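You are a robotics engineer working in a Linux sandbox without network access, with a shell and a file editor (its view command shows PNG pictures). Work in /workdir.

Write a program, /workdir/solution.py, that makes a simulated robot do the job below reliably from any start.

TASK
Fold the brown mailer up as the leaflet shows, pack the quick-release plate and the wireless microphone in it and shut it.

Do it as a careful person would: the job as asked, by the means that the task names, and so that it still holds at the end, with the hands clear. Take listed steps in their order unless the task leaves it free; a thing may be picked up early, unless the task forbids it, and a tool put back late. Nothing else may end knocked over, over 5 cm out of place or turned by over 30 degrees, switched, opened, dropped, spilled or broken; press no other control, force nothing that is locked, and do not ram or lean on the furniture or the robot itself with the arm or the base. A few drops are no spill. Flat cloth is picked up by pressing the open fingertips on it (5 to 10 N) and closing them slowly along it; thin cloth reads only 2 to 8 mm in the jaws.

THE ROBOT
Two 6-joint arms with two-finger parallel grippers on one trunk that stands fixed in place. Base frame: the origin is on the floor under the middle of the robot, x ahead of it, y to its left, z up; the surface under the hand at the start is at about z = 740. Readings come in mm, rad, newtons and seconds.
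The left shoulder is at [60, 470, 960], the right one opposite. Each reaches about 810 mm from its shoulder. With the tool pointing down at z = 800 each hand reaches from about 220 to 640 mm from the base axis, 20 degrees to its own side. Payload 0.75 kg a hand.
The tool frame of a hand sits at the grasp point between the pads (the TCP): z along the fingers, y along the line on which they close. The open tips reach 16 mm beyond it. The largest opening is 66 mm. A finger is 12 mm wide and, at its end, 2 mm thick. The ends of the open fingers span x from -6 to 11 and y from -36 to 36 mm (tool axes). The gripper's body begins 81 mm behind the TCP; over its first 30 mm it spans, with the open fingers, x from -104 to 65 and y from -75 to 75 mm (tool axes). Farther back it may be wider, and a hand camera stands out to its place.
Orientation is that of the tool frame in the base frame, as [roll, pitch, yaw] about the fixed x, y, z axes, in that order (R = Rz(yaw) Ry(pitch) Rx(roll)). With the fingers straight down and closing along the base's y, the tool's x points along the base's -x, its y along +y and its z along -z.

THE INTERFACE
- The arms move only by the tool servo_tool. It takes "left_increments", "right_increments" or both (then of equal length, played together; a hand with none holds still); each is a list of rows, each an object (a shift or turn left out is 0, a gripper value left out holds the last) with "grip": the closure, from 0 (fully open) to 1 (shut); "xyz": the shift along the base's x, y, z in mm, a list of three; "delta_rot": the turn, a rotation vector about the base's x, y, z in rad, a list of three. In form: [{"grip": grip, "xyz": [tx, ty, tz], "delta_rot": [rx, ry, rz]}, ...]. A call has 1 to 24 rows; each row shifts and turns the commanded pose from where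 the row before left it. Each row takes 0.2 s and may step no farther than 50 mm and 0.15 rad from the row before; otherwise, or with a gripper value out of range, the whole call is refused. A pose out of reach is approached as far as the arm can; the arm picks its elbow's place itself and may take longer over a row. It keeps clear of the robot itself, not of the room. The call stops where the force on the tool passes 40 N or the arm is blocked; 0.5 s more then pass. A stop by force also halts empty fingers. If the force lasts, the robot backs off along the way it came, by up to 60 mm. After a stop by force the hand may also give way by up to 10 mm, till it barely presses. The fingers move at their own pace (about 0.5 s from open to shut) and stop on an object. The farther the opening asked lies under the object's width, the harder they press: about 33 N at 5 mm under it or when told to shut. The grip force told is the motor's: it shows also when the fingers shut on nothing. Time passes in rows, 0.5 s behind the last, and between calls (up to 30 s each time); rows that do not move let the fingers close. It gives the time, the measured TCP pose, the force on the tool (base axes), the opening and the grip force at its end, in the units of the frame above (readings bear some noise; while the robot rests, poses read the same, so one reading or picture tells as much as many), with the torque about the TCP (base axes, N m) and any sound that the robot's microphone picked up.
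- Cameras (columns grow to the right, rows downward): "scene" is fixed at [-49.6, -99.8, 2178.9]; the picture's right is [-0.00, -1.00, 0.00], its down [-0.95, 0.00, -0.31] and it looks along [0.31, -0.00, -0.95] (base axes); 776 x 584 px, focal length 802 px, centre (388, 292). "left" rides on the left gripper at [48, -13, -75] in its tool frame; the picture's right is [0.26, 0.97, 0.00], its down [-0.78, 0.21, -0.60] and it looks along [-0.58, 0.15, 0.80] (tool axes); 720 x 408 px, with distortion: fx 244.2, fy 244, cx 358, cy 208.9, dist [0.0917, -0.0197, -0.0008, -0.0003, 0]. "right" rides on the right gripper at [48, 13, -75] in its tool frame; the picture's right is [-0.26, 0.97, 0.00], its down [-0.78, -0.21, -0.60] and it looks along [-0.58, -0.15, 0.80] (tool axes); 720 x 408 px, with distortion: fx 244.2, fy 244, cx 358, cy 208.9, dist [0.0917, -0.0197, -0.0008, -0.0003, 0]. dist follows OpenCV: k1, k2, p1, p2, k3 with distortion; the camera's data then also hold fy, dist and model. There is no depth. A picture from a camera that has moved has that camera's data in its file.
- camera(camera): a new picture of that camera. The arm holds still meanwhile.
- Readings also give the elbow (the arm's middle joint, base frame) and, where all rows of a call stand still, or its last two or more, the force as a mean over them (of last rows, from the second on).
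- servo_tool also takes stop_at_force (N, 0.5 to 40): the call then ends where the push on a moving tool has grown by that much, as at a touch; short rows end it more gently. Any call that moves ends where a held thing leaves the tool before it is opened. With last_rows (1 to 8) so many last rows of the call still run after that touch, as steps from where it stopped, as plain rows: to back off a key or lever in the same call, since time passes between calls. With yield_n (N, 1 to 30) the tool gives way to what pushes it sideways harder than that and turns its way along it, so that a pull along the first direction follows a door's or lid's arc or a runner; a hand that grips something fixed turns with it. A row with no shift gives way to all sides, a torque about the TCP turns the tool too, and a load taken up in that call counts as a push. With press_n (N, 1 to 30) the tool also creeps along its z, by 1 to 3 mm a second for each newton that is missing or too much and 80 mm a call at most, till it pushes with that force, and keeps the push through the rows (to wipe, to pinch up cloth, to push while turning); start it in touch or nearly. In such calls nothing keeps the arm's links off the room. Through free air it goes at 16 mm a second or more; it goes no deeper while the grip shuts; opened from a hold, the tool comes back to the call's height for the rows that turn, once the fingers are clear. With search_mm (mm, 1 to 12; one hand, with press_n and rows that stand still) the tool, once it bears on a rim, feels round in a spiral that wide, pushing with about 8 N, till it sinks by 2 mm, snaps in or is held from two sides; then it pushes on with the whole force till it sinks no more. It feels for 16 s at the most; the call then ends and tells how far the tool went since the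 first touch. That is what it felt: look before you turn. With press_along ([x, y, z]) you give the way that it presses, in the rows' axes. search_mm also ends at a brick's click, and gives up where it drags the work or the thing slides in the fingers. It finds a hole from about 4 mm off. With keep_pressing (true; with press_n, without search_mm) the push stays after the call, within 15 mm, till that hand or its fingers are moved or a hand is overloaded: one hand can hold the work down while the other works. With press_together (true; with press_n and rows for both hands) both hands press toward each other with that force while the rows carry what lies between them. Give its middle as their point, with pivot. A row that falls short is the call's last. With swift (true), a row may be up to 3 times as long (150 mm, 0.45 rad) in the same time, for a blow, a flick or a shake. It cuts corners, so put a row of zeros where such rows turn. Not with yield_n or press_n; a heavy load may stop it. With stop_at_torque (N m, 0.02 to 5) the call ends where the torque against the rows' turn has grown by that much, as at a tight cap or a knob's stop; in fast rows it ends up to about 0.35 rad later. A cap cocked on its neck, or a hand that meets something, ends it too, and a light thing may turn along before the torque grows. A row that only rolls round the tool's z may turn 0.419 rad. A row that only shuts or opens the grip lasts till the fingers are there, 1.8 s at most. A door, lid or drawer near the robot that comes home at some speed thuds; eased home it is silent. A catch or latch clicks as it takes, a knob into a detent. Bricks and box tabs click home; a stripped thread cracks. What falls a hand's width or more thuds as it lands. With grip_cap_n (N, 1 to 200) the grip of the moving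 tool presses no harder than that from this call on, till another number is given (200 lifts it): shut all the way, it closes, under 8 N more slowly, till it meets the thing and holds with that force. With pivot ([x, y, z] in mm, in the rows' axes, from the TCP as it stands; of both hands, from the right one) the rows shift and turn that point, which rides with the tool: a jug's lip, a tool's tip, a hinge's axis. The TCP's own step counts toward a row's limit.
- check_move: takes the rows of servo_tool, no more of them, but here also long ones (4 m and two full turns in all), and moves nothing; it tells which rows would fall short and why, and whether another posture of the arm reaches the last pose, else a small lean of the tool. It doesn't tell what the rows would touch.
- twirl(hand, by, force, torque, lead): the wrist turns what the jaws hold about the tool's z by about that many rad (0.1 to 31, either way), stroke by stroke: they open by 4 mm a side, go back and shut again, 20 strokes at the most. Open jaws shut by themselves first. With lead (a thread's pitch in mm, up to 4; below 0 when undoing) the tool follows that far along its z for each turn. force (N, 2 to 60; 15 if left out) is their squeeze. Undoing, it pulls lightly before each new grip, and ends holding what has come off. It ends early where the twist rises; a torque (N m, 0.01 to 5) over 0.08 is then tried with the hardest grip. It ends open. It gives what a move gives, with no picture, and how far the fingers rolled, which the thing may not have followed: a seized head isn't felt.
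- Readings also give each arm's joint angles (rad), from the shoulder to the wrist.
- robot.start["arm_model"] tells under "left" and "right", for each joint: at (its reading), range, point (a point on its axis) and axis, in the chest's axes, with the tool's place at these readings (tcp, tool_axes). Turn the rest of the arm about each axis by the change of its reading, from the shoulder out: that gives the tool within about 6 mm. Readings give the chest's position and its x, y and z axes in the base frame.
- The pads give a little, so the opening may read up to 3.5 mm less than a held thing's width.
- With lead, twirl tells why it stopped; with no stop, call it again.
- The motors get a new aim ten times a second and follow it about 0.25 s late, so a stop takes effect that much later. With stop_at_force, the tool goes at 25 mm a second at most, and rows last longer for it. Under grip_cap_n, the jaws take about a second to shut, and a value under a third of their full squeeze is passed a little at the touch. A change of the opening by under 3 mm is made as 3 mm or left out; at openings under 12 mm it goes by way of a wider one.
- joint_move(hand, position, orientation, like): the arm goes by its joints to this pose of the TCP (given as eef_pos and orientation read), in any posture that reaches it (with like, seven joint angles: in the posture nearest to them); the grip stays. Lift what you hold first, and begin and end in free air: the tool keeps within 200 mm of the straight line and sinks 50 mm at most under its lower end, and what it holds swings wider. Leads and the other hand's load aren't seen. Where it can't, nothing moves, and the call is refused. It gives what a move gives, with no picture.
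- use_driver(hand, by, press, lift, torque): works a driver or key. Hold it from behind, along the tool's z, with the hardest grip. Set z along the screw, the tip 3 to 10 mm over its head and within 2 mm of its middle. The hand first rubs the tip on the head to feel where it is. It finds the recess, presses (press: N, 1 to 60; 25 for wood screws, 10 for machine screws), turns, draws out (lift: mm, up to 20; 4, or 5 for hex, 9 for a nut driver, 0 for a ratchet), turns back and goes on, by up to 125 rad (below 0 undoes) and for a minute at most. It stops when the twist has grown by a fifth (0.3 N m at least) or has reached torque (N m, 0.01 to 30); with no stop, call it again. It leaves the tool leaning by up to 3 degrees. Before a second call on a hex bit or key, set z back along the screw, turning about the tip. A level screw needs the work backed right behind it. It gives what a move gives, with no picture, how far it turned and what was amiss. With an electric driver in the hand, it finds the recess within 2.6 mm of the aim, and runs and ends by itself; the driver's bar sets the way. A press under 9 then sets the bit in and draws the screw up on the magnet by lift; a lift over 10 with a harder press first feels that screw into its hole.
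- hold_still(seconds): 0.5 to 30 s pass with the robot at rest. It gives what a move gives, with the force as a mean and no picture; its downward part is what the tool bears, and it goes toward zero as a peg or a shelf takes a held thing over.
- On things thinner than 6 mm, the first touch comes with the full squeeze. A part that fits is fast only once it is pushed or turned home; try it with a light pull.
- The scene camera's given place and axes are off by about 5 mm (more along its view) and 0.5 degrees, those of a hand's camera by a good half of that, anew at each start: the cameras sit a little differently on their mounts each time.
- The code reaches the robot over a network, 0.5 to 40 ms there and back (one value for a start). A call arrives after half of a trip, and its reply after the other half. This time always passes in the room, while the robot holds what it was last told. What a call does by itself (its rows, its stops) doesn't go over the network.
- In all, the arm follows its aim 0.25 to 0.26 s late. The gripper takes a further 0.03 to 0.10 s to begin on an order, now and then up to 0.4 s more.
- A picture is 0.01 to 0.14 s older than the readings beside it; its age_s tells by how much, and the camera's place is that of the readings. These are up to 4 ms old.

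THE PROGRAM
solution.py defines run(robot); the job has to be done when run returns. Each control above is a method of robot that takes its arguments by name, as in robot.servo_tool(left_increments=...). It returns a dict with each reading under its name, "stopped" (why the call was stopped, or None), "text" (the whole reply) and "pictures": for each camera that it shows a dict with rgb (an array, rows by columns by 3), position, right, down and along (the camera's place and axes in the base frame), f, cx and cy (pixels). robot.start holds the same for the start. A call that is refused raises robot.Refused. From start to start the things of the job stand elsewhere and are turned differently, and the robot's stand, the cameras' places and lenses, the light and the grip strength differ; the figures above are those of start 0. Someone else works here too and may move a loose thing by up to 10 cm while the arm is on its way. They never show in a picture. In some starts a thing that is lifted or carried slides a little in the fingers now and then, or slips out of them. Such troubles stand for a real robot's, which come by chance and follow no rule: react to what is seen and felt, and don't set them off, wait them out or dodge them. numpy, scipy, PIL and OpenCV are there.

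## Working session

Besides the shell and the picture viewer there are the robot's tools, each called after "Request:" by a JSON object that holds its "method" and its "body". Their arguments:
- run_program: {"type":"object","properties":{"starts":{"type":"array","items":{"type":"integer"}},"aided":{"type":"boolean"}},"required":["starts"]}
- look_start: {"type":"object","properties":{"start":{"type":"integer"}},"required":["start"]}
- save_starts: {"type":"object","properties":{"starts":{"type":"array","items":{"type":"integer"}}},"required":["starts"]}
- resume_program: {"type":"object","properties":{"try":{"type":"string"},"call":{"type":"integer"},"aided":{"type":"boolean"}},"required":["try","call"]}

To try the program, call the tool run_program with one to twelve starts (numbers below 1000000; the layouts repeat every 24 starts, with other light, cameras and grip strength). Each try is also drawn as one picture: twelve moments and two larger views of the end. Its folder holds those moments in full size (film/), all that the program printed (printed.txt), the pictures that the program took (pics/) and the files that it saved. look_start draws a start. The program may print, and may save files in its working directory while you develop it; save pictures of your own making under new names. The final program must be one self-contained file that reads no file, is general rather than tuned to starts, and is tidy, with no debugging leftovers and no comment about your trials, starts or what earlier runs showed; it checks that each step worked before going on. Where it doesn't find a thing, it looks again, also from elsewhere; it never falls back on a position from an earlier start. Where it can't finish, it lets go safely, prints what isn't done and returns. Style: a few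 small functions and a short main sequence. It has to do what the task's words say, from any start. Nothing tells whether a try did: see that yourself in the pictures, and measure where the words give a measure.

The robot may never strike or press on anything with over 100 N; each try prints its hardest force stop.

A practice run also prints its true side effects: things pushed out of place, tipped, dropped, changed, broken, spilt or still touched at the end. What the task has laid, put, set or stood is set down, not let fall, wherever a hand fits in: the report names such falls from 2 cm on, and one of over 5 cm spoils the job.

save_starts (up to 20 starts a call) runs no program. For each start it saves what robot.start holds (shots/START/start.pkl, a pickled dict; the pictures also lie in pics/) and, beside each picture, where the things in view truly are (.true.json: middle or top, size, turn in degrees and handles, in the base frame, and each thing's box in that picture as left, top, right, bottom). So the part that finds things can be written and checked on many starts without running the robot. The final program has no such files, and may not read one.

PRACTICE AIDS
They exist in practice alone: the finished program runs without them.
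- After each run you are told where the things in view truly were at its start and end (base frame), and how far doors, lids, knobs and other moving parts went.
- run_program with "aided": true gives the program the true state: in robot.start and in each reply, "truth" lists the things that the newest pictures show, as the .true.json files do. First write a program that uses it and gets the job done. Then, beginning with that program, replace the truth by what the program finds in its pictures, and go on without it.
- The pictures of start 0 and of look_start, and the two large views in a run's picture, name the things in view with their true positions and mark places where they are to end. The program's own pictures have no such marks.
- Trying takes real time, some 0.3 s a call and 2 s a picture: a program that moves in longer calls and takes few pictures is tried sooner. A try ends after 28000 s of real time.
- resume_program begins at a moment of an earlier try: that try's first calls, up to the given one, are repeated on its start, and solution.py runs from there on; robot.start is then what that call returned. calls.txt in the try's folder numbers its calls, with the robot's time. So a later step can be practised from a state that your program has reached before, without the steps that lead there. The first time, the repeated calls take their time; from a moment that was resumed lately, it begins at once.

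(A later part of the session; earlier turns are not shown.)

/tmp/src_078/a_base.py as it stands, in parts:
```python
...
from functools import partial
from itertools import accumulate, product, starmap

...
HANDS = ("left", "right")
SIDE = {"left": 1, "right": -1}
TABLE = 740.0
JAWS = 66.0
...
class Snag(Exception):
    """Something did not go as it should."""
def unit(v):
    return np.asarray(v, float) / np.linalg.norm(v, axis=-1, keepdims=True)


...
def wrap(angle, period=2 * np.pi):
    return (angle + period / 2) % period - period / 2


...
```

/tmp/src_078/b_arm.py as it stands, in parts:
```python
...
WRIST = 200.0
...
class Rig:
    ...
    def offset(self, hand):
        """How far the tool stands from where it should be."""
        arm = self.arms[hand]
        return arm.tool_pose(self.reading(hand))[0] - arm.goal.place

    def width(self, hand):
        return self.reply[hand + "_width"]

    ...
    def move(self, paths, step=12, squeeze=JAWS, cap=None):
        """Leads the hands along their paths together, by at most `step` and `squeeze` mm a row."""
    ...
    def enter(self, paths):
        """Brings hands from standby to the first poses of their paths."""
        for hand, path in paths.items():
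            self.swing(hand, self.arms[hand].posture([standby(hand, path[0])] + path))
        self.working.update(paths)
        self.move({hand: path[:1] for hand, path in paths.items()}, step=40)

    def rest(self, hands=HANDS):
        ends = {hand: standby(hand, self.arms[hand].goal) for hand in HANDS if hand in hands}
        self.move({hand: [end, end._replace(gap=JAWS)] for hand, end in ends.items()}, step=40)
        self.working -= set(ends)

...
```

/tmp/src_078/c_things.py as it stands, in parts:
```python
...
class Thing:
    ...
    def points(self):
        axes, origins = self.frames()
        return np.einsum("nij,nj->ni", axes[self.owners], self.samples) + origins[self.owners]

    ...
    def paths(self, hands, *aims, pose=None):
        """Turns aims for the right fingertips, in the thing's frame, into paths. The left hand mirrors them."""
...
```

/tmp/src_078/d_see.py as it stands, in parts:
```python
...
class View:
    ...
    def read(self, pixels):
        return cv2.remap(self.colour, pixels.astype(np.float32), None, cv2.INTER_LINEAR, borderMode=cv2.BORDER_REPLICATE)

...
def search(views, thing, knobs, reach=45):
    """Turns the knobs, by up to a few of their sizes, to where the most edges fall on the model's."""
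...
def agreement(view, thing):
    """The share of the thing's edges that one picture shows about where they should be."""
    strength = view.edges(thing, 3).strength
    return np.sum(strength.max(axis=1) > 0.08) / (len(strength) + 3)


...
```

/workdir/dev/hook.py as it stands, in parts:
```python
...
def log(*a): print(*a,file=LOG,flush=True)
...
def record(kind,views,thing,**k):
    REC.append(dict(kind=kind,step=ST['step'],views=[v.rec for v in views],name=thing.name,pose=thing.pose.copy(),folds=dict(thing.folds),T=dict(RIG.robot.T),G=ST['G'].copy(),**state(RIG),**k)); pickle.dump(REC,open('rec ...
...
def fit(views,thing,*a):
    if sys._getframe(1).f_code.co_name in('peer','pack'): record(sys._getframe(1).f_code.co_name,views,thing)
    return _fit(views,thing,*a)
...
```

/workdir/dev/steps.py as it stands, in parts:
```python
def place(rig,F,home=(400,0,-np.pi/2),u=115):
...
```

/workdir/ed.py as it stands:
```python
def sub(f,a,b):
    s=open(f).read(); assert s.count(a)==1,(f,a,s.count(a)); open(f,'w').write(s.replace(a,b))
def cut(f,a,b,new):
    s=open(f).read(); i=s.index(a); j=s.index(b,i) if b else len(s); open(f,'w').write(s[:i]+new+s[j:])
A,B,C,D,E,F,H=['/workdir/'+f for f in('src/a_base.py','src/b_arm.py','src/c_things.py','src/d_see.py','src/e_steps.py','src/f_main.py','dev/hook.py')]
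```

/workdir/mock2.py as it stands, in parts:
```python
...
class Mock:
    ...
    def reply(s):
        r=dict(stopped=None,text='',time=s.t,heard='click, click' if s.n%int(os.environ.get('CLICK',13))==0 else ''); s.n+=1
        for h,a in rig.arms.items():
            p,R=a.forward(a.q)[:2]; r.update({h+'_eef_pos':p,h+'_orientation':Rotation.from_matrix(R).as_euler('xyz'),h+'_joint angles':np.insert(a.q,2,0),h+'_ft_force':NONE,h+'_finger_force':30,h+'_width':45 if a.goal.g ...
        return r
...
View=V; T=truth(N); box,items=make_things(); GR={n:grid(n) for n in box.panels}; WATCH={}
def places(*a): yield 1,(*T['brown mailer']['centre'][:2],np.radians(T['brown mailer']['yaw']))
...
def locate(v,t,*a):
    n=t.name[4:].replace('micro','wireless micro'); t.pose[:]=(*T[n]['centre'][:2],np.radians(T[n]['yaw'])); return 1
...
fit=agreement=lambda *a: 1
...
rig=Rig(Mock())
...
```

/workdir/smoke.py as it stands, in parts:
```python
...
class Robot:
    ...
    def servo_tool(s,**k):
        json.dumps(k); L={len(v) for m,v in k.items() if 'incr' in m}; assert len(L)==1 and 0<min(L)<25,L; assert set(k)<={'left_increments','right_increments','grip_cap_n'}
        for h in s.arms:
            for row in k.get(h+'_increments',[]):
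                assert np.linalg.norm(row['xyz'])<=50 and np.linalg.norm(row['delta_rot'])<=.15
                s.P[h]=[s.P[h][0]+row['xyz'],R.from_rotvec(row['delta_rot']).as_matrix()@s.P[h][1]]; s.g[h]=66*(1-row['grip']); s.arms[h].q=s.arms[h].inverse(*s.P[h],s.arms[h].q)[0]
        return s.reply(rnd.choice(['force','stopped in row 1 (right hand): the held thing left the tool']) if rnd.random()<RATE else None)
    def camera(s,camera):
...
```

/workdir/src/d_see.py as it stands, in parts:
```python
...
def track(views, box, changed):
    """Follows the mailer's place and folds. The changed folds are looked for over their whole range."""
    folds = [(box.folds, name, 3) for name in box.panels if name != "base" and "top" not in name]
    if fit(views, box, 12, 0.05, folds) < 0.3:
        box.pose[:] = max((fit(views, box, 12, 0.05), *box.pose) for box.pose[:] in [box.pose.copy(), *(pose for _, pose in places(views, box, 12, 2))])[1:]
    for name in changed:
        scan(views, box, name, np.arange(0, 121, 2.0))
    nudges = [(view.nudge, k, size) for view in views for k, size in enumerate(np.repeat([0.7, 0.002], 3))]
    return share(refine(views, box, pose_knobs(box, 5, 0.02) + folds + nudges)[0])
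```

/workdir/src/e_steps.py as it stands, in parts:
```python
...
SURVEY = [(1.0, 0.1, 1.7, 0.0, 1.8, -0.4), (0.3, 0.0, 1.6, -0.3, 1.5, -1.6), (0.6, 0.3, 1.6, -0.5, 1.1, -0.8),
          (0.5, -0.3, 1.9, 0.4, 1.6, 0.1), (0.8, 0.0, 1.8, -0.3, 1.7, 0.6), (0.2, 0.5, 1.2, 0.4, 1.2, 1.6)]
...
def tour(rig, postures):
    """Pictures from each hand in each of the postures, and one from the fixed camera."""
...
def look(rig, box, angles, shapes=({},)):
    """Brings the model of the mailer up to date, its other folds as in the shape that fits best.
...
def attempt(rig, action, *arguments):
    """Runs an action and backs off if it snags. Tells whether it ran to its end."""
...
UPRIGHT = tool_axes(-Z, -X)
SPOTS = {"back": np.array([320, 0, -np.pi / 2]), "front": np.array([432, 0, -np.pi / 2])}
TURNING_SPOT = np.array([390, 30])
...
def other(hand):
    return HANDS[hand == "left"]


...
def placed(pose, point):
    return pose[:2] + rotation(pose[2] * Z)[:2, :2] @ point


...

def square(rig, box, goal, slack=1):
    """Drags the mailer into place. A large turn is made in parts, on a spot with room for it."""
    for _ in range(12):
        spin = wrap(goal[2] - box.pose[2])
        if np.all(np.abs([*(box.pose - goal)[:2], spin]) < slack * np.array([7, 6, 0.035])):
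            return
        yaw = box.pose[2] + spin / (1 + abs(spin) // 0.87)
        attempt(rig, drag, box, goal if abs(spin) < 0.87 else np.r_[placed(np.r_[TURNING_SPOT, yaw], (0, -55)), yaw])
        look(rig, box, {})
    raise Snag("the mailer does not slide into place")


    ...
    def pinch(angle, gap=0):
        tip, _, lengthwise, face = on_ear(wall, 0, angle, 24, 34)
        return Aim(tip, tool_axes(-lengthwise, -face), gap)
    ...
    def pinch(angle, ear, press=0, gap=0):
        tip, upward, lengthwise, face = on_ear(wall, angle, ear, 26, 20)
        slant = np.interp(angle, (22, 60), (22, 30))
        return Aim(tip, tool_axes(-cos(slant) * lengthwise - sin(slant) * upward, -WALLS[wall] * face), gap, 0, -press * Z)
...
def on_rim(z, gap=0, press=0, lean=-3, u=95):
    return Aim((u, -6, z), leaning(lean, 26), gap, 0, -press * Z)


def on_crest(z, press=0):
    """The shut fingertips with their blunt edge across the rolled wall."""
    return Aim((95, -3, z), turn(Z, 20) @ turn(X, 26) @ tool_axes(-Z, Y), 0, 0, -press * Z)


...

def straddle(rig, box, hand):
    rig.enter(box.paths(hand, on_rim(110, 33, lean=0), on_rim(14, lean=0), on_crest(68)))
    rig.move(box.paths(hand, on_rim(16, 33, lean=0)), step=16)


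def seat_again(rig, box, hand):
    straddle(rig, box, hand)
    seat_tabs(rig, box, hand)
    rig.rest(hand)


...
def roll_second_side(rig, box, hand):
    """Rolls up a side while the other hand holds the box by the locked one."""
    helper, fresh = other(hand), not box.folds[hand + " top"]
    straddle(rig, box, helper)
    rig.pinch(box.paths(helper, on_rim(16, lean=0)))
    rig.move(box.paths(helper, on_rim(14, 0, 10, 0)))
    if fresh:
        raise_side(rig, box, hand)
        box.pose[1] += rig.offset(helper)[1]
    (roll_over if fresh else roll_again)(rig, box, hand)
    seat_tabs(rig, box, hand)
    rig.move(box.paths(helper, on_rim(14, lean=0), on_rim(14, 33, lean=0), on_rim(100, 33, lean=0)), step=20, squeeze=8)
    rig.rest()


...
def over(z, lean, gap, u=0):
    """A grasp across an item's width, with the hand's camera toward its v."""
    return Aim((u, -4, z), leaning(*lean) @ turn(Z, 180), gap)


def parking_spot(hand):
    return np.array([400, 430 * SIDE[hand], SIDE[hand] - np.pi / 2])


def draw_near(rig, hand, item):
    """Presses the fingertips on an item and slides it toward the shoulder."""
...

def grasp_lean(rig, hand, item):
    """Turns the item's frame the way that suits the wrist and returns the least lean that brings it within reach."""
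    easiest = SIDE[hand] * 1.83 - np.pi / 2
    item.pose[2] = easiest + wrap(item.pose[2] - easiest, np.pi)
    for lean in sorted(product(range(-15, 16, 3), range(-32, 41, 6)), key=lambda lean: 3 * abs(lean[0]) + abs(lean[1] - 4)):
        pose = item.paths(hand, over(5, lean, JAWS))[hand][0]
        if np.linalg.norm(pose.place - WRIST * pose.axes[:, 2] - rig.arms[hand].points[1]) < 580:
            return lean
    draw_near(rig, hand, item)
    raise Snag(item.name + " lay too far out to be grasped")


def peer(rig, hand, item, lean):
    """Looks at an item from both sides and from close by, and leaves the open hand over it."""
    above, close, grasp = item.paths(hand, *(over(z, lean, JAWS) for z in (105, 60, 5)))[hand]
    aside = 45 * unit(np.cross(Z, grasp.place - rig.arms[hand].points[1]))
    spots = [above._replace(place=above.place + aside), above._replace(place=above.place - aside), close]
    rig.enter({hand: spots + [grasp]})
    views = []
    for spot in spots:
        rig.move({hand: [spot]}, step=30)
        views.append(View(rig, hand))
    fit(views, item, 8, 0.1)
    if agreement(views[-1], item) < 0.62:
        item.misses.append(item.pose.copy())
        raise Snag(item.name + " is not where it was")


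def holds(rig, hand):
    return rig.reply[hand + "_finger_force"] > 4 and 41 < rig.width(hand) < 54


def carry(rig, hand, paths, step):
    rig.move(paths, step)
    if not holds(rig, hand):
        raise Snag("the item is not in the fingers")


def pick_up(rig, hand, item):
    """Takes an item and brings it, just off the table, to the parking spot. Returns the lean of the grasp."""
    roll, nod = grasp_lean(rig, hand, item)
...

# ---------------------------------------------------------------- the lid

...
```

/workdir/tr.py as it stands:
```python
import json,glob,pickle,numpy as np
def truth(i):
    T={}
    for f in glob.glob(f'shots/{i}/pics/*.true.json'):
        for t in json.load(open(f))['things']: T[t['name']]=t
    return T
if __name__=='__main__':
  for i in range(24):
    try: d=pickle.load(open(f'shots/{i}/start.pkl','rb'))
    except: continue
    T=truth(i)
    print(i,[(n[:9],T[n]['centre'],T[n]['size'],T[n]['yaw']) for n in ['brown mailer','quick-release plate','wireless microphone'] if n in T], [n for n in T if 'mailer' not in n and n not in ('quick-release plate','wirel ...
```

```bash
cd /workdir; for d in runs/06[89]_* runs/07*; do [ -f $d/log.txt ] && awk -v d=$d '/^#/{s=$2} (s~/^pa/ && (/left the tool/||/SNAG/||/locate/||/thud/)){print d, s, substr($0,1,110)}' $d/log.txt; done | sed 's/runs\///; s/stopped in //' | head -120
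```

```text
071_start55 parkR   SNAG park the item is not in the fingers
071_start55 parkR   locate micro 0.34 at [334.0, -317.0, 749.0] err [0.8 1.2 -0.7]
071_start59 packL   SNAG pack the item is not in the fingers
071_start59 packL   locate quick 0.54 at [450.0, 461.0, 748.0] err [-0.6 0.0 0.1]
071_start68 parkL   SNAG park a finger has landed on the quick-release plate
071_start68 parkL   locate quick 0.48 at [370.0, 231.0, 748.0] err [2.1 0.2 -0.9]
072_start49 parkL   SNAG park the quick-release plate is not where it was
072_start49 parkL   locate quick 0.54 at [351.0, 309.0, 748.0] err [-0.3 1.1 1.3]
072_start58 parkL    ! 39 row 7 (left hand): the held thing left the tool; the comman 
072_start58 parkL   SNAG park the item is not in the fingers
072_start58 parkL   locate quick 0.35 at [475.0, 280.0, 748.0] err [-0.4 0.9 -1.0]
072_start60 parkL   SNAG park the quick-release plate is not where it was
072_start60 parkL   locate quick 0.59 at [490.0, 269.0, 748.0] err [1.4 0.6 0.6]
073_start61 parkR   SNAG park the microphone is not where it was
073_start61 parkR   locate micro 0.32 at [404.0, -330.0, 749.0] err [6.1 0.5 -0.7]
073_start89 parkL   SNAG park the quick-release plate is not where it was
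073_start89 parkL   locate quick 0.57 at [693.0, 191.0, 748.0] err [0.7 -0.8 0.2]
073_start89 parkL   SNAG park the quick-release plate is out of reach
073_start89 parkL   locate quick 0.56 at [693.0, 191.0, 748.0] err [0.6 -0.4 0.0]
073_start89 parkL   SNAG park the quick-release plate is out of reach
073_start89 parkL   locate quick 0.55 at [693.0, 191.0, 748.0] err [0.7 -0.7 0.3]
073_start89 parkL   SNAG park the quick-release plate is out of reach
073_start89 parkL   locate quick 0.57 at [693.0, 191.0, 748.0] err [0.7 -0.7 0.2]
073_start89 parkL   SNAG park the quick-release plate is out of reach
073_start89 parkL   locate quick 0.54 at [693.0, 191.0, 748.0] err [1.0 -1.2 0.3]
074_start51 parkL    ! 39 row 6 (left hand): the held thing left the tool; the comman 
074_start51 parkL   SNAG park the item is not in the fingers
074_start51 parkL   locate quick 0.48 at [470.0, 250.0, 748.0] err [1.2 0.0 0.5]
074_start61 packR   SNAG pack the item is not in the fingers
074_start61 packR   locate micro 0.32 at [394.0, -429.0, 749.0] err [4.3 3.9 5.1]
075_start100 packL   SNAG pack the quick-release plate is not where it was
075_start100 packL   locate quick 0.44 at [442.0, 385.0, 748.0] err [0.8 -0.6 -0.7]
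075_start101 parkR   SNAG park the microphone is not where it was
075_start101 parkR   locate micro 0.38 at [421.0, -226.0, 749.0] err [0.0 -0.1 0.2]
075_start103 parkL    ! 39 row 5 (left hand): the held thing left the tool; the comman 
075_start103 parkL   SNAG park the item is not in the fingers
075_start103 parkL   locate quick 0.57 at [436.0, 361.0, 748.0] err [0.1 1.0 0.2]
075_start103 parkR   SNAG park the item is not in the fingers
075_start103 parkR   locate micro 0.45 at [344.0, -336.0, 749.0] err [2.3 0.4 0.4]
075_start112 parkL   SNAG park a finger has landed on the quick-release plate
075_start112 parkL   locate quick 0.47 at [633.0, 277.0, 748.0] err [1.9 -1.0 -0.4]
075_start112 parkR   SNAG park the microphone is not where it was
075_start112 parkR   locate micro 0.43 at [546.0, -235.0, 749.0] err [-0.4 -2.3 -0.4]
075_start113 parkR   SNAG park the microphone is not where it was
075_start113 parkR   locate micro 0.16 at [284.0, -228.0, 749.0] err [74.6 299.1 32.3]
075_start113 parkR   SNAG park the microphone is not where it was
075_start113 parkR   locate micro 0.14 at [284.0, -228.0, 749.0] err [22.8 3.8 74.2]
075_start113 parkR   SNAG park the microphone is not where it was
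075_start113 parkR   locate micro 0.00 at [284.0, -228.0, 749.0] err [21.9 2.3 81.1]
075_start113 parkR   SNAG park the microphone is not where it was
075_start113 parkR   locate micro 0.00 at [284.0, -228.0, 749.0] err [13.6 5.3 83.8]
075_start113 parkR   SNAG park the microphone is not where it was
075_start113 parkR   locate micro 0.17 at [284.0, -228.0, 749.0] err [73.8 56.7 34.6]
075_start94 parkL   SNAG park the item is not in the fingers
075_start94 parkL   locate quick 0.41 at [478.0, 253.0, 748.0] err [0.4 1.5 1.6]
075_start95 parkR   SNAG park the microphone is not where it was
075_start95 parkR   locate micro 0.42 at [531.0, -316.0, 749.0] err [2.1 0.8 0.3]
076_start122 parkR   SNAG park the microphone is not where it was
076_start122 parkR   locate micro at [403.0, -311.0, 749.0] err [4.2 -1.2 0.0]
076_start135 parkR   SNAG park the item is not in the fingers
076_start135 parkR   locate micro at [479.0, -378.0, 749.0] err [-1.5 2.4 -2.8]
078_start152 parkR   SNAG park the item is not in the fingers
078_start152 parkR   locate micro at [498.0, -538.0, 749.0] err [1.4 2.1 0.3]
079_start135 parkL   SNAG park the item is not in the fingers
079_start135 parkL   locate quick at [336.0, 271.0, 748.0] err [0.8 -0.2 -0.4]
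079_start161 parkR   SNAG park the microphone is not where it was
079_start161 parkR   locate micro at [284.0, -228.0, 749.0] err [-4.3 -0.0 -2.0]
079_start161 parkR   SNAG park the item is not in the fingers
079_start161 parkR   locate micro at [371.0, -242.0, 749.0] err [4.4 0.6 -1.2]
079_start165 packR    ! 450 row 16 (right hand): the held thing left the tool; the comm 
079_start165 packR   SNAG pack the item is not in the fingers
079_start165 packR   locate micro at [412.0, -189.0, 749.0] err [2.5 0.2 0.7]
079_start165 packR   SNAG pack row 9 (right hand): the force on the tool passed its limit at 40 N (the reading
079_start165 packR   locate micro at [411.0, -428.0, 749.0] err [2.1 4.8 6.4]
079_start165 packR   SNAG pack the microphone is not where it was
079_start165 packR   locate micro at [464.0, -343.0, 749.0] err [2.8 2.2 1.5]
079_start165 packR   SNAG pack right hand out of reach, approached as far as the arm can
079_start165 packR    ! 652  thud
079_start165 packR   locate micro at [447.0, -435.0, 749.0] err [-177.6 643.5 -22.6]
079_start166 parkL   SNAG park the item is not in the fingers
079_start166 parkL   locate quick at [421.0, 269.0, 748.0] err [-0.4 0.7 0.5]
```

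```bash
cd /workdir; cat > t34.py <<'E'
import re,glob,collections,numpy as np
P=collections.defaultdict(list)
for f in sorted(glob.glob('runs/07[4-9]*/log.txt')):
    s=None
    for l in open(f):
        if l[0]=='#': s=l.split()[1]
        m=re.search(r'look.* at \((\S+) (\S+) (\S+)\)',l)
        if m and '165' not in f: P[s].append([float(x) for x in m.groups()])
for s,p in P.items():
    p=np.array(p); print(s,len(p),*[np.percentile(p[:,k],[0,5,50,95,100]).round(0) for k in range(3)])
E
python3 t34.py; for d in runs/079*; do echo $d $(grep -c SNAG $d/log.txt) $(grep -E "clamp_ears" $d/log.txt | tail -1 | grep -oE " F[0-9]+ B[0-9]+") $(grep -c " close_side " $d/log.txt) $(grep -c click $d/log.txt) $(grep -c "force on" $d/log.txt) $(grep look $d/log.txt | tail -1 | cut -c1-200); done
```

```text
line 115 [296. 312. 324. 406. 427.] [-15.  -8.   4.  91.  96.] [-179. -171.  -91.  -86.  178.]
back 138 [309. 312. 319. 326. 330.] [-15. -10.   1.   9.  23.] [-92. -92. -90. -88. -88.]
front 178 [389. 395. 424. 434. 438.] [-9. -6. -0.  6.  9.] [-94. -92. -90. -88. -87.]
earsR 44 [390. 391. 398. 403. 406.] [-10.  -8.   0.   5.   7.] [-92. -92. -90. -88. -87.]
earsL 44 [390. 392. 398. 405. 408.] [-9. -7.  0.  7.  8.] [-92. -92. -90. -88. -87.]
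inner 44 [388. 389. 396. 402. 405.] [-8. -7.  1.  7.  8.] [-93. -92. -90. -88. -86.]
lockR 57 [377. 387. 396. 415. 425.] [-5. -4.  7. 18. 55.] [-101.  -97.  -92.  -88.  -87.]
lockL 40 [379. 387. 398. 419. 422.] [-8. -5.  2. 13. 15.] [-94. -94. -91. -88. -87.]
tuck 31 [383. 394. 405. 421. 430.] [-10.  -6.   2.  12.  14.] [-94. -93. -90. -87. -86.]
wings 31 [382. 393. 402. 419. 427.] [-9. -7.  1. 12. 14.] [-94. -93. -90. -87. -84.]
lower 31 [355. 358. 362. 367. 370.] [-9. -8.  1. 12. 13.] [-94. -94. -91. -87. -84.]
shut 31 [350. 354. 360. 364. 366.] [-10.  -8.  -1.  12.  12.] [-94. -94. -90. -87. -84.]
packR 1 [395. 395. 395. 395. 395.] [8. 8. 8. 8. 8.] [-90. -90. -90. -90. -90.]
packL 1 [395. 395. 395. 395. 395.] [-2. -2. -2. -2. -2.] [-91. -91. -91. -91. -91.]
runs/079_start135 1 2 2 0 look 0.58 0.46 at (362 2 -91.4) err [0.6 0.2 -0.2] F89 B91 L91 T88(50) lw89 lo90 lt80 li99 rw89(82) ro90 rt81 ri99(88)
runs/079_start154 0 2 2 0 look 0.63 0.56 at (359 -1 -87.9) err [0.4 -0.7 0.0] F89 B91 L92 T88(54) lw89(84) lo90 lt80 li99(81) rw89 ro90 rt81 ri99
runs/079_start160 0 6 2 0 look 0.58 0.51 at (361 8 -88.2) err [0.6 1.4 -0.1] F89 B91 L92 T88 lw89(85) lo90 lt79 li100 rw89 ro90 rt81 ri99(75)
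runs/079_start161 2 2 2 0 look 0.55 0.52 at (362 -3 -87.5) err [0.6 -1.2 -0.2] F89 B91 L91 T88(56) lw89(82) lo90 lt81 li98(93) rw89(84) ro90 rt81 ri98
runs/079_start162 0 2 2 0 look 0.59 0.53 at (357 -5 -89.3) err [1.0 -0.5 -0.2] F89 B91 L91 T88(51) lw89(83) lo90 lt80 li99 rw89 ro90 rt82 ri97
runs/079_start164 0 2 2 0 look 0.57 0.53 at (361 4 -90.3) err [0.4 0.5 -0.1] F89 B91 L92 T88(62) lw89(85) lo90 lt80 li99 rw89(82) ro90 rt80 ri99(94)
runs/079_start165 7 2 2 2 look 0.43 at (284 150 -126.1) err [-0.4 -1.9 -0.4] F90 B91 L6 T1(11) lw0(7) lo90 lt81 li98 rfe90 rw1(8) ro90 rt82 ri98
runs/079_start166 1 3 2 0 look 0.48 0.47 at (359 -10 -88.2) err [-0.1 0.0 -0.4] F89 B91 L92 T88(54) lw89 lo90 lt80 li100 rw89(82) ro90 rt82 ri97
runs/079_start167 0 2 2 0 look 0.59 0.58 at (361 -3 -91.1) err [0.4 1.4 0.4] F89 B91 L91 T88 lw89(85) lo90 lt81 li99(95) rw89(84) ro90 rt80 ri100
runs/079_start168 0 2 2 0 look 0.58 0.54 at (359 -7 -86.2) err [0.5 -0.6 -0.0] F89 B91 L91 T88(66) lw89(81) lo90 lt80 li100(96) rw89(112) ro90(98) rt80 ri99
runs/079_start169 0 2 2 0 look 0.57 0.52 at (357 2 -87.7) err [-0.2 0.4 -0.2] F89 B91 L92 T88(54) lw89(81) lo90 lt81 li99 rw89(85) ro90 rt81 ri98
runs/079_start91 0 3 2 0 look 0.53 0.56 at (364 2 -83.6) err [0.8 -0.7 -0.0] F89 B91 L92 T88 lw89(85) lo90 lt80 li99 rw89 ro90 rt80 ri100(96)
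```

```bash
cd /workdir; cat mock2.py | head -60; cat smoke.py | head -50
```

```text
"""kinematic dry run: python3 mock2.py [layout]"""
import pickle,sys,glob,time,os
exec(''.join(open(f).read() for f in sorted(glob.glob('/workdir/src/[a-f]_*.py'))))
sys.path.insert(0,'dev'); import shape
from tr import truth
np.set_printoptions(suppress=True,precision=1,linewidth=170)
N=int(sys.argv[1]) if len(sys.argv)>1 else 13; low={}; WORK=[]
import json; LEAF=json.load(open('dev/leaf.json'))
class Mock:
    class Refused(Exception): pass
    def __init__(s): s.start=pickle.load(open(f'shots/{N}/start.pkl','rb')); s.t=0; s.n=0; s.pics=0
    def reply(s):
        r=dict(stopped=None,text='',time=s.t,heard='click, click' if s.n%int(os.environ.get('CLICK',13))==0 else ''); s.n+=1
        for h,a in rig.arms.items():
            p,R=a.forward(a.q)[:2]; r.update({h+'_eef_pos':p,h+'_orientation':Rotation.from_matrix(R).as_euler('xyz'),h+'_joint angles':np.insert(a.q,2,0),h+'_ft_force':NONE,h+'_finger_force':30,h+'_width':45 if a.goal.gap==33 else max(a.goal.gap,8)})
        return r
    def joint_move(s,hand,position,orientation,like):
        a=rig.arms[hand]; s.t+=1.5
        for t in np.linspace(0,1,14): check({hand:(blend(a.q,np.delete(like,2),t),a.goal.gap)},False)
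        return s.reply()
    def servo_tool(s,**k):
        n=max(len(v) for m,v in k.items() if 'incr' in m); s.t+=.5+.2*n
        for i in range(n): check({h:Q[h].pop(0) for h in HANDS if h+'_increments' in k},True)
        return s.reply()
Q={h:[] for h in HANDS}; _cmd=Arm.command
def command(a,pose):
    r=_cmd(a,pose); h=[k for k in HANDS if rig.arms[k] is a][0]; Q[h].append((a.q,pose.gap)); e=np.linalg.norm(a.tool_pose(a.q)[0]-pose.place)
    if e>1: note('IK'+h[0],-e,'')
    if pose.place[2]<960 and abs(pose.place[1])<230 and (np.any(pose.push) or pose.gap<1): WORK.append(a.q)
    return r
Arm.command=command
def note(k,v,tag):
    if v<low.get(k,(999,))[0]: low[k]=(v,tag)
def grid(n):
    o=np.array(box.panels[n].outline,float); e=np.concatenate([np.linspace(a,b,5) for a,b in zip(o,np.roll(o,1,0))]); c=o.mean(0); e=np.concatenate([c+(e-c)*k for k in(1,.5)]); return np.c_[e,0*e[:,0]]
def check(now,servo):
    S={h:now.get(h,(a.q,a.goal.gap)) for h,a in rig.arms.items()}; P={h:rig.arms[h].forward(S[h][0])[:2] for h in HANDS}; G={h:1-S[h][1]/66 for h in HANDS}
    C={h:shape.cloud(h,G[h])@P[h][1].T+P[h][0] for h in HANDS}
    if np.linalg.norm(P['left'][0]-P['right'][0])<330:
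        d,i,n,h=min((*shape.who(h,G[h],*P[h],C[o][::2]),h) for h,o in(HANDS,HANDS[::-1])); note('hands',d,f'{h[0]}.{n}/{shape.NAMES[2*i//125]}')
    ax,org=box.frames(); names=list(box.panels)
    for h in now:
        c=C[h]; q=S[h][0]; k=h[0]; note('plat'+k,np.maximum(c[:,0]-176,c[:,2]-838).min(),''); note('low'+k,c[1000:,2].min()-740,'')
        lim=rig.arms[h].limits; j=np.minimum(q-lim[:,0],lim[:,1]-q); note('lim'+k,j.min()*100,f'J{j.argmin()+1}'); note('elb'+k,q[2]*35,'')
        if servo: note('J5'+k,abs(q[4])*60,'')
        for li,(lx,ly,lyaw) in LEAF.items():
            uv=(c[:,:2]-[lx,ly])@turn(Z,lyaw)[:2,:2]; d=np.maximum.reduce([(-96+(c[:,2]-740)/1.37-uv[:,1])*.8,np.abs(uv[:,0])-210,c[:,2]-1005]); note('leaf'+k,d.min(),f"{li}.{shape.NAMES[d.argmin()//125]}@{c[d.argmin()].round()}")
        for n in names:
            if n in WATCH or not servo:
                i=names.index(n); X_=GR[n]@ax[i].T+org[i]
                if X_[:,2].max()>760 and np.linalg.norm(X_.mean(0)-P[h][0])<330: d,_,w=shape.who(h,G[h],*P[h],X_,body=servo and WATCH[n]); note(k+':'+n+('' if servo else '(swing)'),d+5,w)
class V:
    def __init__(s,rig,c): rig.robot.pics+=1
View=V; T=truth(N); box,items=make_things(); GR={n:grid(n) for n in box.panels}; WATCH={}
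def places(*a): yield 1,(*T['brown mailer']['centre'][:2],np.radians(T['brown mailer']['yaw']))
support=lambda *a: 1
def locate(v,t,*a):
    n=t.name[4:].replace('micro','wireless micro'); t.pose[:]=(*T[n]['centre'][:2],np.radians(T[n]['yaw'])); return 1
calibrate=lambda *a: [None]*20
def track(*a): return 1
"""Runs solution.py as built on a fake robot that follows commands; vision is stubbed below the hook's wrappers. argv: snag rate"""
import pickle,sys,os,json,numpy as np
src=open('/workdir/solution.py').read(); os.makedirs('/tmp/smoke',exist_ok=True); start=pickle.load(open('/workdir/shots/13/start.pkl','rb')); os.chdir('/tmp/smoke')
RATE=float(sys.argv[1]) if len(sys.argv)>1 else 0; rnd=np.random.default_rng(int(sys.argv[2]) if len(sys.argv)>2 else 0)
stub='''
def places(views,t,*a): yield 1,np.array([300.,-20,-1.3])
def sightings(views,blank,doubt): return [(v,*v.pose(),np.eye(6)) for v in views]
def locate(v,t,avoid): list(avoid); t.pose[:]=(480,300*(1 if 'plate' in t.name else -1),.4); return 1
def search(v,t,k,*a): return np.zeros(len(k))
def refine(v,t,k,*a): return np.ones(100),0
def scan(*a): pass
_ag=agreement
def agreement(v,t): _ag(v,t); return 1
'''
k=src.index('# ---------------------------------------------------------------- looking about'); G={}; exec(src[:k]+stub+src[k:],G); R=G['Rotation']
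class Robot:
    class Refused(Exception): pass
    def __init__(s):
        s.start=start; s.t=0; s.n=0; s.arms={h:G['Arm'](h,start) for h in G['HANDS']}; s.P={h:list(G['read_pose'](start,h)) for h in s.arms}; s.g=dict.fromkeys(s.arms,66.)
    def reply(s,stop=None):
        s.n+=1; s.t+=1; r=dict(stopped=stop,text='',time=s.t,heard='click, click' if s.n%7==0 else None)
        for h,a in s.arms.items():
            a.q=a.inverse(*s.P[h],a.q)[0]; p,M=a.forward(a.q+G['SAG']*a.loads(a.q))[:2]
            r.update({h+'_eef_pos':p.tolist(),h+'_orientation':R.from_matrix(M).as_euler('xyz').tolist(),h+'_joint angles':np.insert(a.q,2,0).tolist(),h+'_finger_force':30,h+'_width':45 if abs(s.g[h]-33)<.1 else max(s.g[h],8)})
        return r
    def joint_move(s,**k):
        json.dumps(k); h=k['hand']; s.P[h]=[np.array(k['position']),R.from_euler('xyz',k['orientation']).as_matrix()]; s.arms[h].q=np.delete(k['like'],2); return s.reply()
    def servo_tool(s,**k):
        json.dumps(k); L={len(v) for m,v in k.items() if 'incr' in m}; assert len(L)==1 and 0<min(L)<25,L; assert set(k)<={'left_increments','right_increments','grip_cap_n'}
        for h in s.arms:
            for row in k.get(h+'_increments',[]):
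                assert np.linalg.norm(row['xyz'])<=50 and np.linalg.norm(row['delta_rot'])<=.15
                s.P[h]=[s.P[h][0]+row['xyz'],R.from_rotvec(row['delta_rot']).as_matrix()@s.P[h][1]]; s.g[h]=66*(1-row['grip']); s.arms[h].q=s.arms[h].inverse(*s.P[h],s.arms[h].q)[0]
        return s.reply(rnd.choice(['force','stopped in row 1 (right hand): the held thing left the tool']) if rnd.random()<RATE else None)
    def camera(s,camera):
        p=dict(start['pictures'][camera])
        if camera in s.arms: a=s.arms[camera]; x,M=s.P[camera]; C=M@a.lens[1]; p.update(position=x+M@a.lens[0],right=C[:,0],down=C[:,1],along=C[:,2])
        return dict(pictures={camera:p},truth=[])
if os.path.exists('log.txt') and 'class Spy' not in src: os.remove('log.txt')
r=Robot(); G['run'](r); print('calls',r.n); os.system("grep -v '^    \\.' log.txt 2>/dev/null | grep -v 'look\\|touch\\|^#' | cut -c1-150 | tail -12")
```

```bash
cd /workdir; for n in 160 166 91 135; do echo == $n; sed -n '/# lockR/,/# packL/p' runs/079_start$n/log.txt | grep -E "clamp_ears|close_side|click|look" | cut -c1-190; done
```

```text
== 160
    . 356 clamp_ears l[-1,0,3] [399.0, 5.0, 741.0] -89.0  F66 lfe87 lbe84 lt1 li24 rfe102 rbe100 ro95 rt9 ri42
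    . 358 clamp_ears l[-1,2,-1]w5.1 [399.0, 5.0, 741.0] -89.0  L-1 lfe91 lbe87 lt1 rfe91 rbe91 ro90 rt13 ri48
    . 365 close_side r[2,5,5]w22.5 [400.0, 7.0, 744.0] -88.0 1 F91 B91 lfe96 lbe92 lo2 lt1 rfe90 rbe90 ro89 rt92 ri71
    . 367 close_side r[2,4,6]w19.8 [400.0, 7.0, 741.0] -88.0  F91 B91 lfe94 lbe90 lo1 lt1 rfe90 rbe90 ro90 rt80 ri86
    . 369 close_side r[3,1,5]w8.7 [400.0, 9.0, 741.0] -88.0  F91 B91 lfe97 lbe93 lo1 lt1 rfe90 rbe90 ro90 rt70 ri110
    . 373 close_side r[1,1,1]w9.0 [400.0, 9.0, 741.0] -88.0  F91 B91 lfe98 lbe93 lo1 lt1 rfe90 rbe90 ro90 rt76 ri104
   ! 374  click, click
  look 0.48 at (400 9 -88.3)  err [0.4 1.9 -0.1] F90 B91 L-1 lfe87 lbe84 lo1 lt1 li23 rfe90 ro90 rt80 ri100
    . 407 close_side l[3,-3,4]w16.6 [399.0, 9.0, 742.0] -88.0  F90 B90 lfe90 lbe90 lo90 lt74 li96 rfe90 ro90 rt81 ri100
    . 409 close_side l[2,1,0]w8.5 [400.0, 8.0, 742.0] -88.0  F90 B90 lfe90 lbe90 lo90 lt71 li109 rfe90 ro90 rt81 ri100
   ! 410  click, click
  look 0.48 at (400 8 -88.2)  err [0.9 1.1 -0.2] F90 B90 L-1 lfe90 lbe90 lo90 lt79 li100 rfe90 ro90 rt81 ri99(87)
== 166
    . 432 clamp_ears l[-1,-1,3] [398.0, -4.0, 741.0] -90.0  B59 lfe88 lbe86 lt1 li21 rfe95 rbe95 ro92 rt10 ri43
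    . 434 clamp_ears l[0,2,0]w5.5 [399.0, -4.0, 741.0] -90.0  L-1 lfe90 lbe86 lt1 rfe93 rbe93 ro90 rt12 ri45
    . 441 close_side r[2,1,3]w8.6 [399.0, -3.0, 741.0] -90.0  F89 B88 lfe92 lbe88 lo1 lt1 rfe90 rbe90 ro90 rt75 ri105
   ! 444  click, click
    . 445 close_side r[4,2,4]w8.6 [399.0, -3.0, 741.0] -90.0  F89 B89 lfe92 lbe88 lo1 lt1 rfe90 rbe90 ro90 rt81 ri99
  look 0.48 at (399 -3 -90.2)  err [0.2 0.7 -0.0] F88 B88 L-1 lfe88 lbe84 lo1 lt1 li21(30) rfe90 rbe90 ro90 rt81 ri98(94)
    . 479 close_side l[3,-4,4]w8.6 [400.0, -6.0, 741.0] -90.0  F88 B88 lfe90 lbe90 lo90 lt73 li107 rfe90 ro90 rt82 ri98
   ! 480  click, click
  look 0.48 at (401 -4 -90.2)  err [0.4 0.6 0.0] F89 B89 lfe90 lbe90 lo90 lt80 li100 rfe90 rbe90 ro90 rt82 ri97(89)
== 91
    . 433 clamp_ears l[-3,0,2] [403.0, 0.0, 741.0] -86.0  F65 B56 lfe87 lbe84 lt1 li21 rfe100 rbe98 ro94 rt8 ri43
    . 435 clamp_ears l[0,-1,1] [403.0, 0.0, 741.0] -86.0  F86 lfe93 lbe87 lt1 rfe103 rbe100 ro91 rt12 ri47
    . 442 close_side r[2,1,2]w8.4 [403.0, 1.0, 742.0] -86.0  F86 B85 lfe96 lbe90 lt1 rfe90 rbe90 ro90 rt72 ri108
   ! 445  click, click
    . 446 close_side r[1,1,1]w8.4 [403.0, 2.0, 741.0] -87.0  F86 B85 lfe96 lbe90 lt1 rfe90 rbe90 ro90 rt80 ri101
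  look 0.49 at (402 2 -86.8)  err [0.1 -0.1 0.1] F87 B87 L-1 lfe88 lbe84 lt1 li21 rfe90 rbe90 ro90 rt79 ri100
    . 480 close_side l[4,0,3]w8.4 [403.0, 1.0, 741.0] -87.0  F87 B87 lfe90 lbe90 lo90 lt71 li109 rfe90 ro90 rt80 ri100
   ! 481  click, click
  look 0.46 at (405 5 -86.6)  err [0.3 -0.6 -0.1] F89 B89 lfe90 lbe90 lo90 lt80 li99 rfe90 ro90 rt80 ri100
== 135
    . 435 clamp_ears l[-2,-2,1] [399.0, 6.0, 741.0] -90.0  F66 B60 lfe87 lbe86 lt1 li22 rfe96 rbe96 ro93 rt10 ri44
    . 437 clamp_ears l[0,2,-1]w5.2 [399.0, 6.0, 741.0] -90.0  L-1 lfe87 lbe84 lt1 rfe95 rbe95 rw1 ro90 rt12 ri46
    . 444 close_side r[4,0,3]w8.5 [399.0, 7.0, 741.0] -90.0  F88 B88 lfe91 lbe88 lo1 lt1 rfe90 rbe90 ro90 rt72 ri108
   ! 445  click, click
  look 0.49 at (399 7 -90.0)  err [0.1 0.2 -0.2] F88 B88 L-1 lfe87 lbe84 lt1 li22(28) rfe90 rw1 ro90 rt80 ri100(92)
    . 478 close_side l[5,0,5]w8.7 [400.0, 4.0, 741.0] -90.0  F88 B88 lfe90 lbe90 lo90 lt72 li108 rfe90 ro90 rt81 ri100
   ! 479  click, click
  look 0.47 at (402 3 -90.2)  err [0.6 0.1 -0.2] F89 B89 lfe90 lbe90 lo90 lt80 li99 rfe90 rw1 ro90 rt80 ri99(86)
```

```bash
cd /workdir; rm -rf /tmp/src_079; cp -r src /tmp/src_079; cat > /tmp/e1.py <<'E'
from ed import *
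sub(A,"from itertools import accumulate, product, starmap","from itertools import accumulate, combinations, product, starmap")
sub(D,'''        box.pose[:] = max((fit(views, box, 12, 0.05), *box.pose) for box.pose[:] in [box.pose.copy(), *(pose for _, pose in places(views, box, 12, 2))])[1:]
''','''        here = box.pose.copy()
        elsewhere = [(x, y, here[2] + wrap(yaw - here[2], np.pi)) for _, (x, y, yaw) in places(views, box, 12, 2)]
        box.pose[:] = max((fit(views, box, 12, 0.05), *box.pose) for box.pose[:] in [here, *elsewhere])[1:]
''')
sub(E,'''SPOTS = {"back": np.array([320, 0, -np.pi / 2]), "front": np.array([432, 0, -np.pi / 2])}''',
'''SPOTS = {work: np.array([x, 0, -np.pi / 2]) for work, x in (("back", 320), ("front", 432), ("packing", 400))}''')
sub(E,'''def square(rig, box, goal, slack=1):
    """Drags the mailer into place.''','''def square(rig, box, goal, slack=1, slide=drag):
    """Slides the mailer into place.''')
sub(E,"attempt(rig, drag, box, goal if","attempt(rig, slide, box, goal if")
cut(E,"def straddle(","def seat_again(",'''def straddle(rig, box, hands):
    rig.enter(box.paths(hands, on_rim(110, 33, lean=0), on_rim(14, lean=0), on_crest(68)))
    rig.move(box.paths(hands, on_rim(16, 33, lean=0)), step=16)


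def hold_sides(rig, box, hands):
    straddle(rig, box, hands)
    rig.pinch(box.paths(hands, on_rim(16, lean=0)))


def free_sides(rig, box, hands):
    rig.move(box.paths(hands, on_rim(14, lean=0), on_rim(14, 33, lean=0), on_rim(100, 33, lean=0)), step=20, squeeze=8)
    rig.rest()


def slide_box(rig, box, goal):
    """Slides the box by its locked sides."""
    hold_sides(rig, box, HANDS)
    for box.pose[:] in np.linspace(box.pose, goal, 5)[1:]:
        rig.move(box.paths(HANDS, on_rim(16, lean=0)))
    free_sides(rig, box, HANDS)


''')
sub(E,'''    straddle(rig, box, helper)
    rig.pinch(box.paths(helper, on_rim(16, lean=0)))
''','''    hold_sides(rig, box, helper)
''')
sub(E,'''    rig.move(box.paths(helper, on_rim(14, lean=0), on_rim(14, 33, lean=0), on_rim(100, 33, lean=0)), step=20, squeeze=8)
    rig.rest()
''','''    free_sides(rig, box, helper)
''')
cut(E,"def grasp_lean(","# ---------------------------------------------------------------- the lid",'''def grasp_lean(rig, hand, item):
    """Turns the item's frame the way that suits the wrist and returns the least lean, if any, that brings it within reach."""
    def reach(lean):
        pose = item.paths(hand, over(5, lean, JAWS))[hand][0]
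        return np.linalg.norm(pose.place - WRIST * pose.axes[:, 2] - rig.arms[hand].points[1])
    easiest = SIDE[hand] * 1.83 - np.pi / 2
    item.pose[2] = easiest + wrap(item.pose[2] - easiest, np.pi)
    leans = [lean for lean in product(range(-15, 16, 3), range(-32, 41, 6)) if reach(lean) < 580]
    return min(leans, key=lambda lean: 3 * abs(lean[0]) + abs(lean[1] - 4), default=None)


def hemmed_in(box, item):
    """Whether the walls or the lid leave the hand no room over the item."""
    x, y, z = (box.points() - [*item.pose[:2], TABLE + 3]).T
    return np.any(np.hypot(x, y) < np.minimum(1.3 * z, 125))


def confirm(views, item, doubt, least):
    fit(views, item, doubt, doubt / 80)
    if agreement(views[-1], item) < least:
        item.misses.append(item.pose.copy())
        raise Snag(item.name + " is not where it should be")


def peer(rig, hand, item, lean):
    """Looks at an item from both sides and from close by, and leaves the open hand over it."""
    above, close, grasp = item.paths(hand, *(over(z, lean, JAWS) for z in (105, 60, 5)))[hand]
    aside = 45 * unit(np.cross(Z, grasp.place - rig.arms[hand].points[1]))
    spots = [above._replace(place=above.place + aside), above._replace(place=above.place - aside), close]
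    rig.enter({hand: spots + [grasp]})
    views = []
    for spot in spots:
        rig.move({hand: [spot]}, step=30)
        views.append(View(rig, hand))
    confirm(views, item, 8, 0.62)


def holds(rig, hand):
    return rig.reply[hand + "_finger_force"] > 4 and 41 < rig.width(hand) < 54


def carry(rig, hand, paths, step):
    rig.move(paths, step)
    if not holds(rig, hand):
        raise Snag("the item is not in the fingers")


def pick_up(rig, box, hand, item):
    """Takes an item just off the table and turns it, well clear of the box. Returns the lean of the grasp."""
    lean = grasp_lean(rig, hand, item)
    if lean is None or hemmed_in(box, item):
        draw_near(rig, hand, item)
        raise Snag(item.name + " lay where it could not be grasped")
    peer(rig, hand, item, lean)
    rig.move(item.paths(hand, over(45, lean, JAWS), over(5, lean, JAWS)), step=16)
    if rig.offset(hand)[2] > 6:
        raise Snag("a finger has landed on " + item.name)
    carry(rig, hand, item.paths(hand, *(over(z, lean, 33) for z in (5, 5, 5, 19))), 12)
    (x, y, yaw), lean = parking_spot(hand), (0, lean[1])
    for item.pose[:] in ((x, 0.75 * y, item.pose[2]), (x, 0.75 * y, yaw)):
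        carry(rig, hand, item.paths(hand, over(19, lean, 33)), 20)
    return lean


def set_down(rig, hand, item, lean):
    item.pose[:] = parking_spot(hand)
    carry(rig, hand, item.paths(hand, *(over(z, lean, 33) for z in (19, 5, 5))), 16)
    rig.move(item.paths(hand, *(over(z, lean, JAWS) for z in (5, 5, 70))))
    rig.rest(hand)


def park(rig, box, hand, item):
    set_down(rig, hand, item, pick_up(rig, box, hand, item))


def lay_in(rig, box, hand, item):
    """Carries an item over the wall and lets go of it on the floor of the box, on the hand's side."""
    def at(*stages, gap=33):
        return box.paths(hand, *(over(z, lean, gap, u) for u, z in stages))
    if np.linalg.norm((item.pose - parking_spot(hand))[:2]) > 60:
        park(rig, box, hand, item)
    lean = pick_up(rig, box, hand, item)
    try:
        carry(rig, hand, at((240, 19), (190, 95), (34, 95)), 30)
        carry(rig, hand, at((34, 30), (34, 8), (34, 8)), 12)
        if rig.offset(hand)[2] > 8:
            raise Snag(item.name + " catches on the box")
    except Snag:
        if holds(rig, hand):
            carry(rig, hand, at((abs(rig.arms[hand].goal.place[1] - box.pose[1]), 95), (190, 95), (240, 19)), 30)
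            set_down(rig, hand, item, lean)
        raise
    rig.move(at((34, 8), (34, 8), (34, 90), gap=rig.width(hand) + 6), step=20)
    item.pose[:] = *placed(box.pose, (-34 * SIDE[hand], 0)), box.pose[2]


def pack(rig, box, hand, item):
    """Lays an item in the box, unless it has slipped into it already, and sees that it lies there."""
    aside, above = over(130, (0, 4), JAWS, 200), over(100, (0, 4), JAWS, 34)
    if np.all(np.abs((item.pose - box.pose)[:2]) < (55, 85)):
        rig.enter(box.paths(hand, aside, above))
    else:
        square(rig, box, SPOTS["packing"], 4.5, slide_box)
        lay_in(rig, box, hand, item)
    rig.move(box.paths(hand, above, above))
    view = View(rig, hand)
    rig.move(box.paths(hand, aside), step=25)
    rig.rest(hand)
    confirm([view], item, 5, 0.5)


def shift_item(rig, box, action, items, hand):
    """Parks or packs the hand's item. Whenever it gets away, looks for it anywhere but where it was missed twice."""
    item = items[hand]
    for _ in range(8):
        if attempt(rig, action, box, hand, item):
            return
        missed = [a for a, b in combinations(item.misses, 2) if np.linalg.norm((a - b)[:2]) < 30]
        locate(tour(rig, SURVEY), item, [items[other(hand)].pose, *missed])
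        if action is pack:
            look(rig, box, {})
    raise Snag(item.name + " keeps getting away")


''')
sub(H,"if sys._getframe(1).f_code.co_name in('peer','pack'): record(sys._getframe(1).f_code.co_name,views,thing)","if sys._getframe(1).f_code.co_name=='confirm': record(sys._getframe(2).f_code.co_name,views,thing)")
E
python3 - <<'E'
import sys; sys.path.insert(0,'/workdir'); exec(open('/tmp/e1.py').read())
E
sed -n 60,100p mock2.py; grep -h "^  pack " runs/07[4-9]*/log.txt | awk '{print $2}' | sort -n | head -5 | tr '\n' ' '; grep -h "^  peer " runs/07[4-9]*/log.txt | awk '{print $2}' | sort -n | head -30 | tr '\n' ' '
```

```text
def track(*a): return 1
search=lambda *a: 0
fit=agreement=lambda *a: 1
refine=lambda *a: (np.ones(100),0)
Rig.touch=lambda s,p: s.move(p)
rig=Rig(Mock())
if __name__=='__main__':
    only=sys.argv[2:] 
    for name,(_,step,*args) in zip('survey parkL parkR line back front earsR earsL inner lockR lockL packL packR tuck wings lower shut'.split(),steps(items)):
        f=lambda: (step(rig,box,*args),name in('packR','lockR') and tour(rig,SURVEY))
        ups=['back','lid','tuck','left wing','right wing','front']
        WATCH={n:False for n in ups if name in('far','pryF','front','inner','packL','packR')}|{n:True for n in ups if name in('earsR','earsL','lockR','lockL','tuck','wings')}
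        if name=='front': WATCH.pop('front')
        if name.startswith('ears') or name[:4]=='lock': WATCH.update({n:False for n in ups[1:5]})
        f(); w=' '.join(f"{k}({t})={v-5*(':' in k):.0f}".replace('()','') for k,(v,t) in low.items() if v<(40 if "leaf" in k or k=="hands" or "lim" in k and name[:4]=="lock" else 15)); low.clear()
        if w: print(name,w)
        if only and name==only[0]: break
    print('time',round(rig.robot.t),'calls',rig.robot.n,'pics',rig.robot.pics); np.save('v/work.npy',WORK)
0.76 0.76 0.76 0.78 0.78 0.18 0.18 0.18 0.38 0.51 0.53 0.57 0.71 0.71 0.73 0.75 0.75 0.75 0.75 0.78 0.78 0.78 0.78 0.78 0.78 0.78 0.79 0.80 0.82 0.82 0.82 0.82 0.82 0.82 0.84 
```

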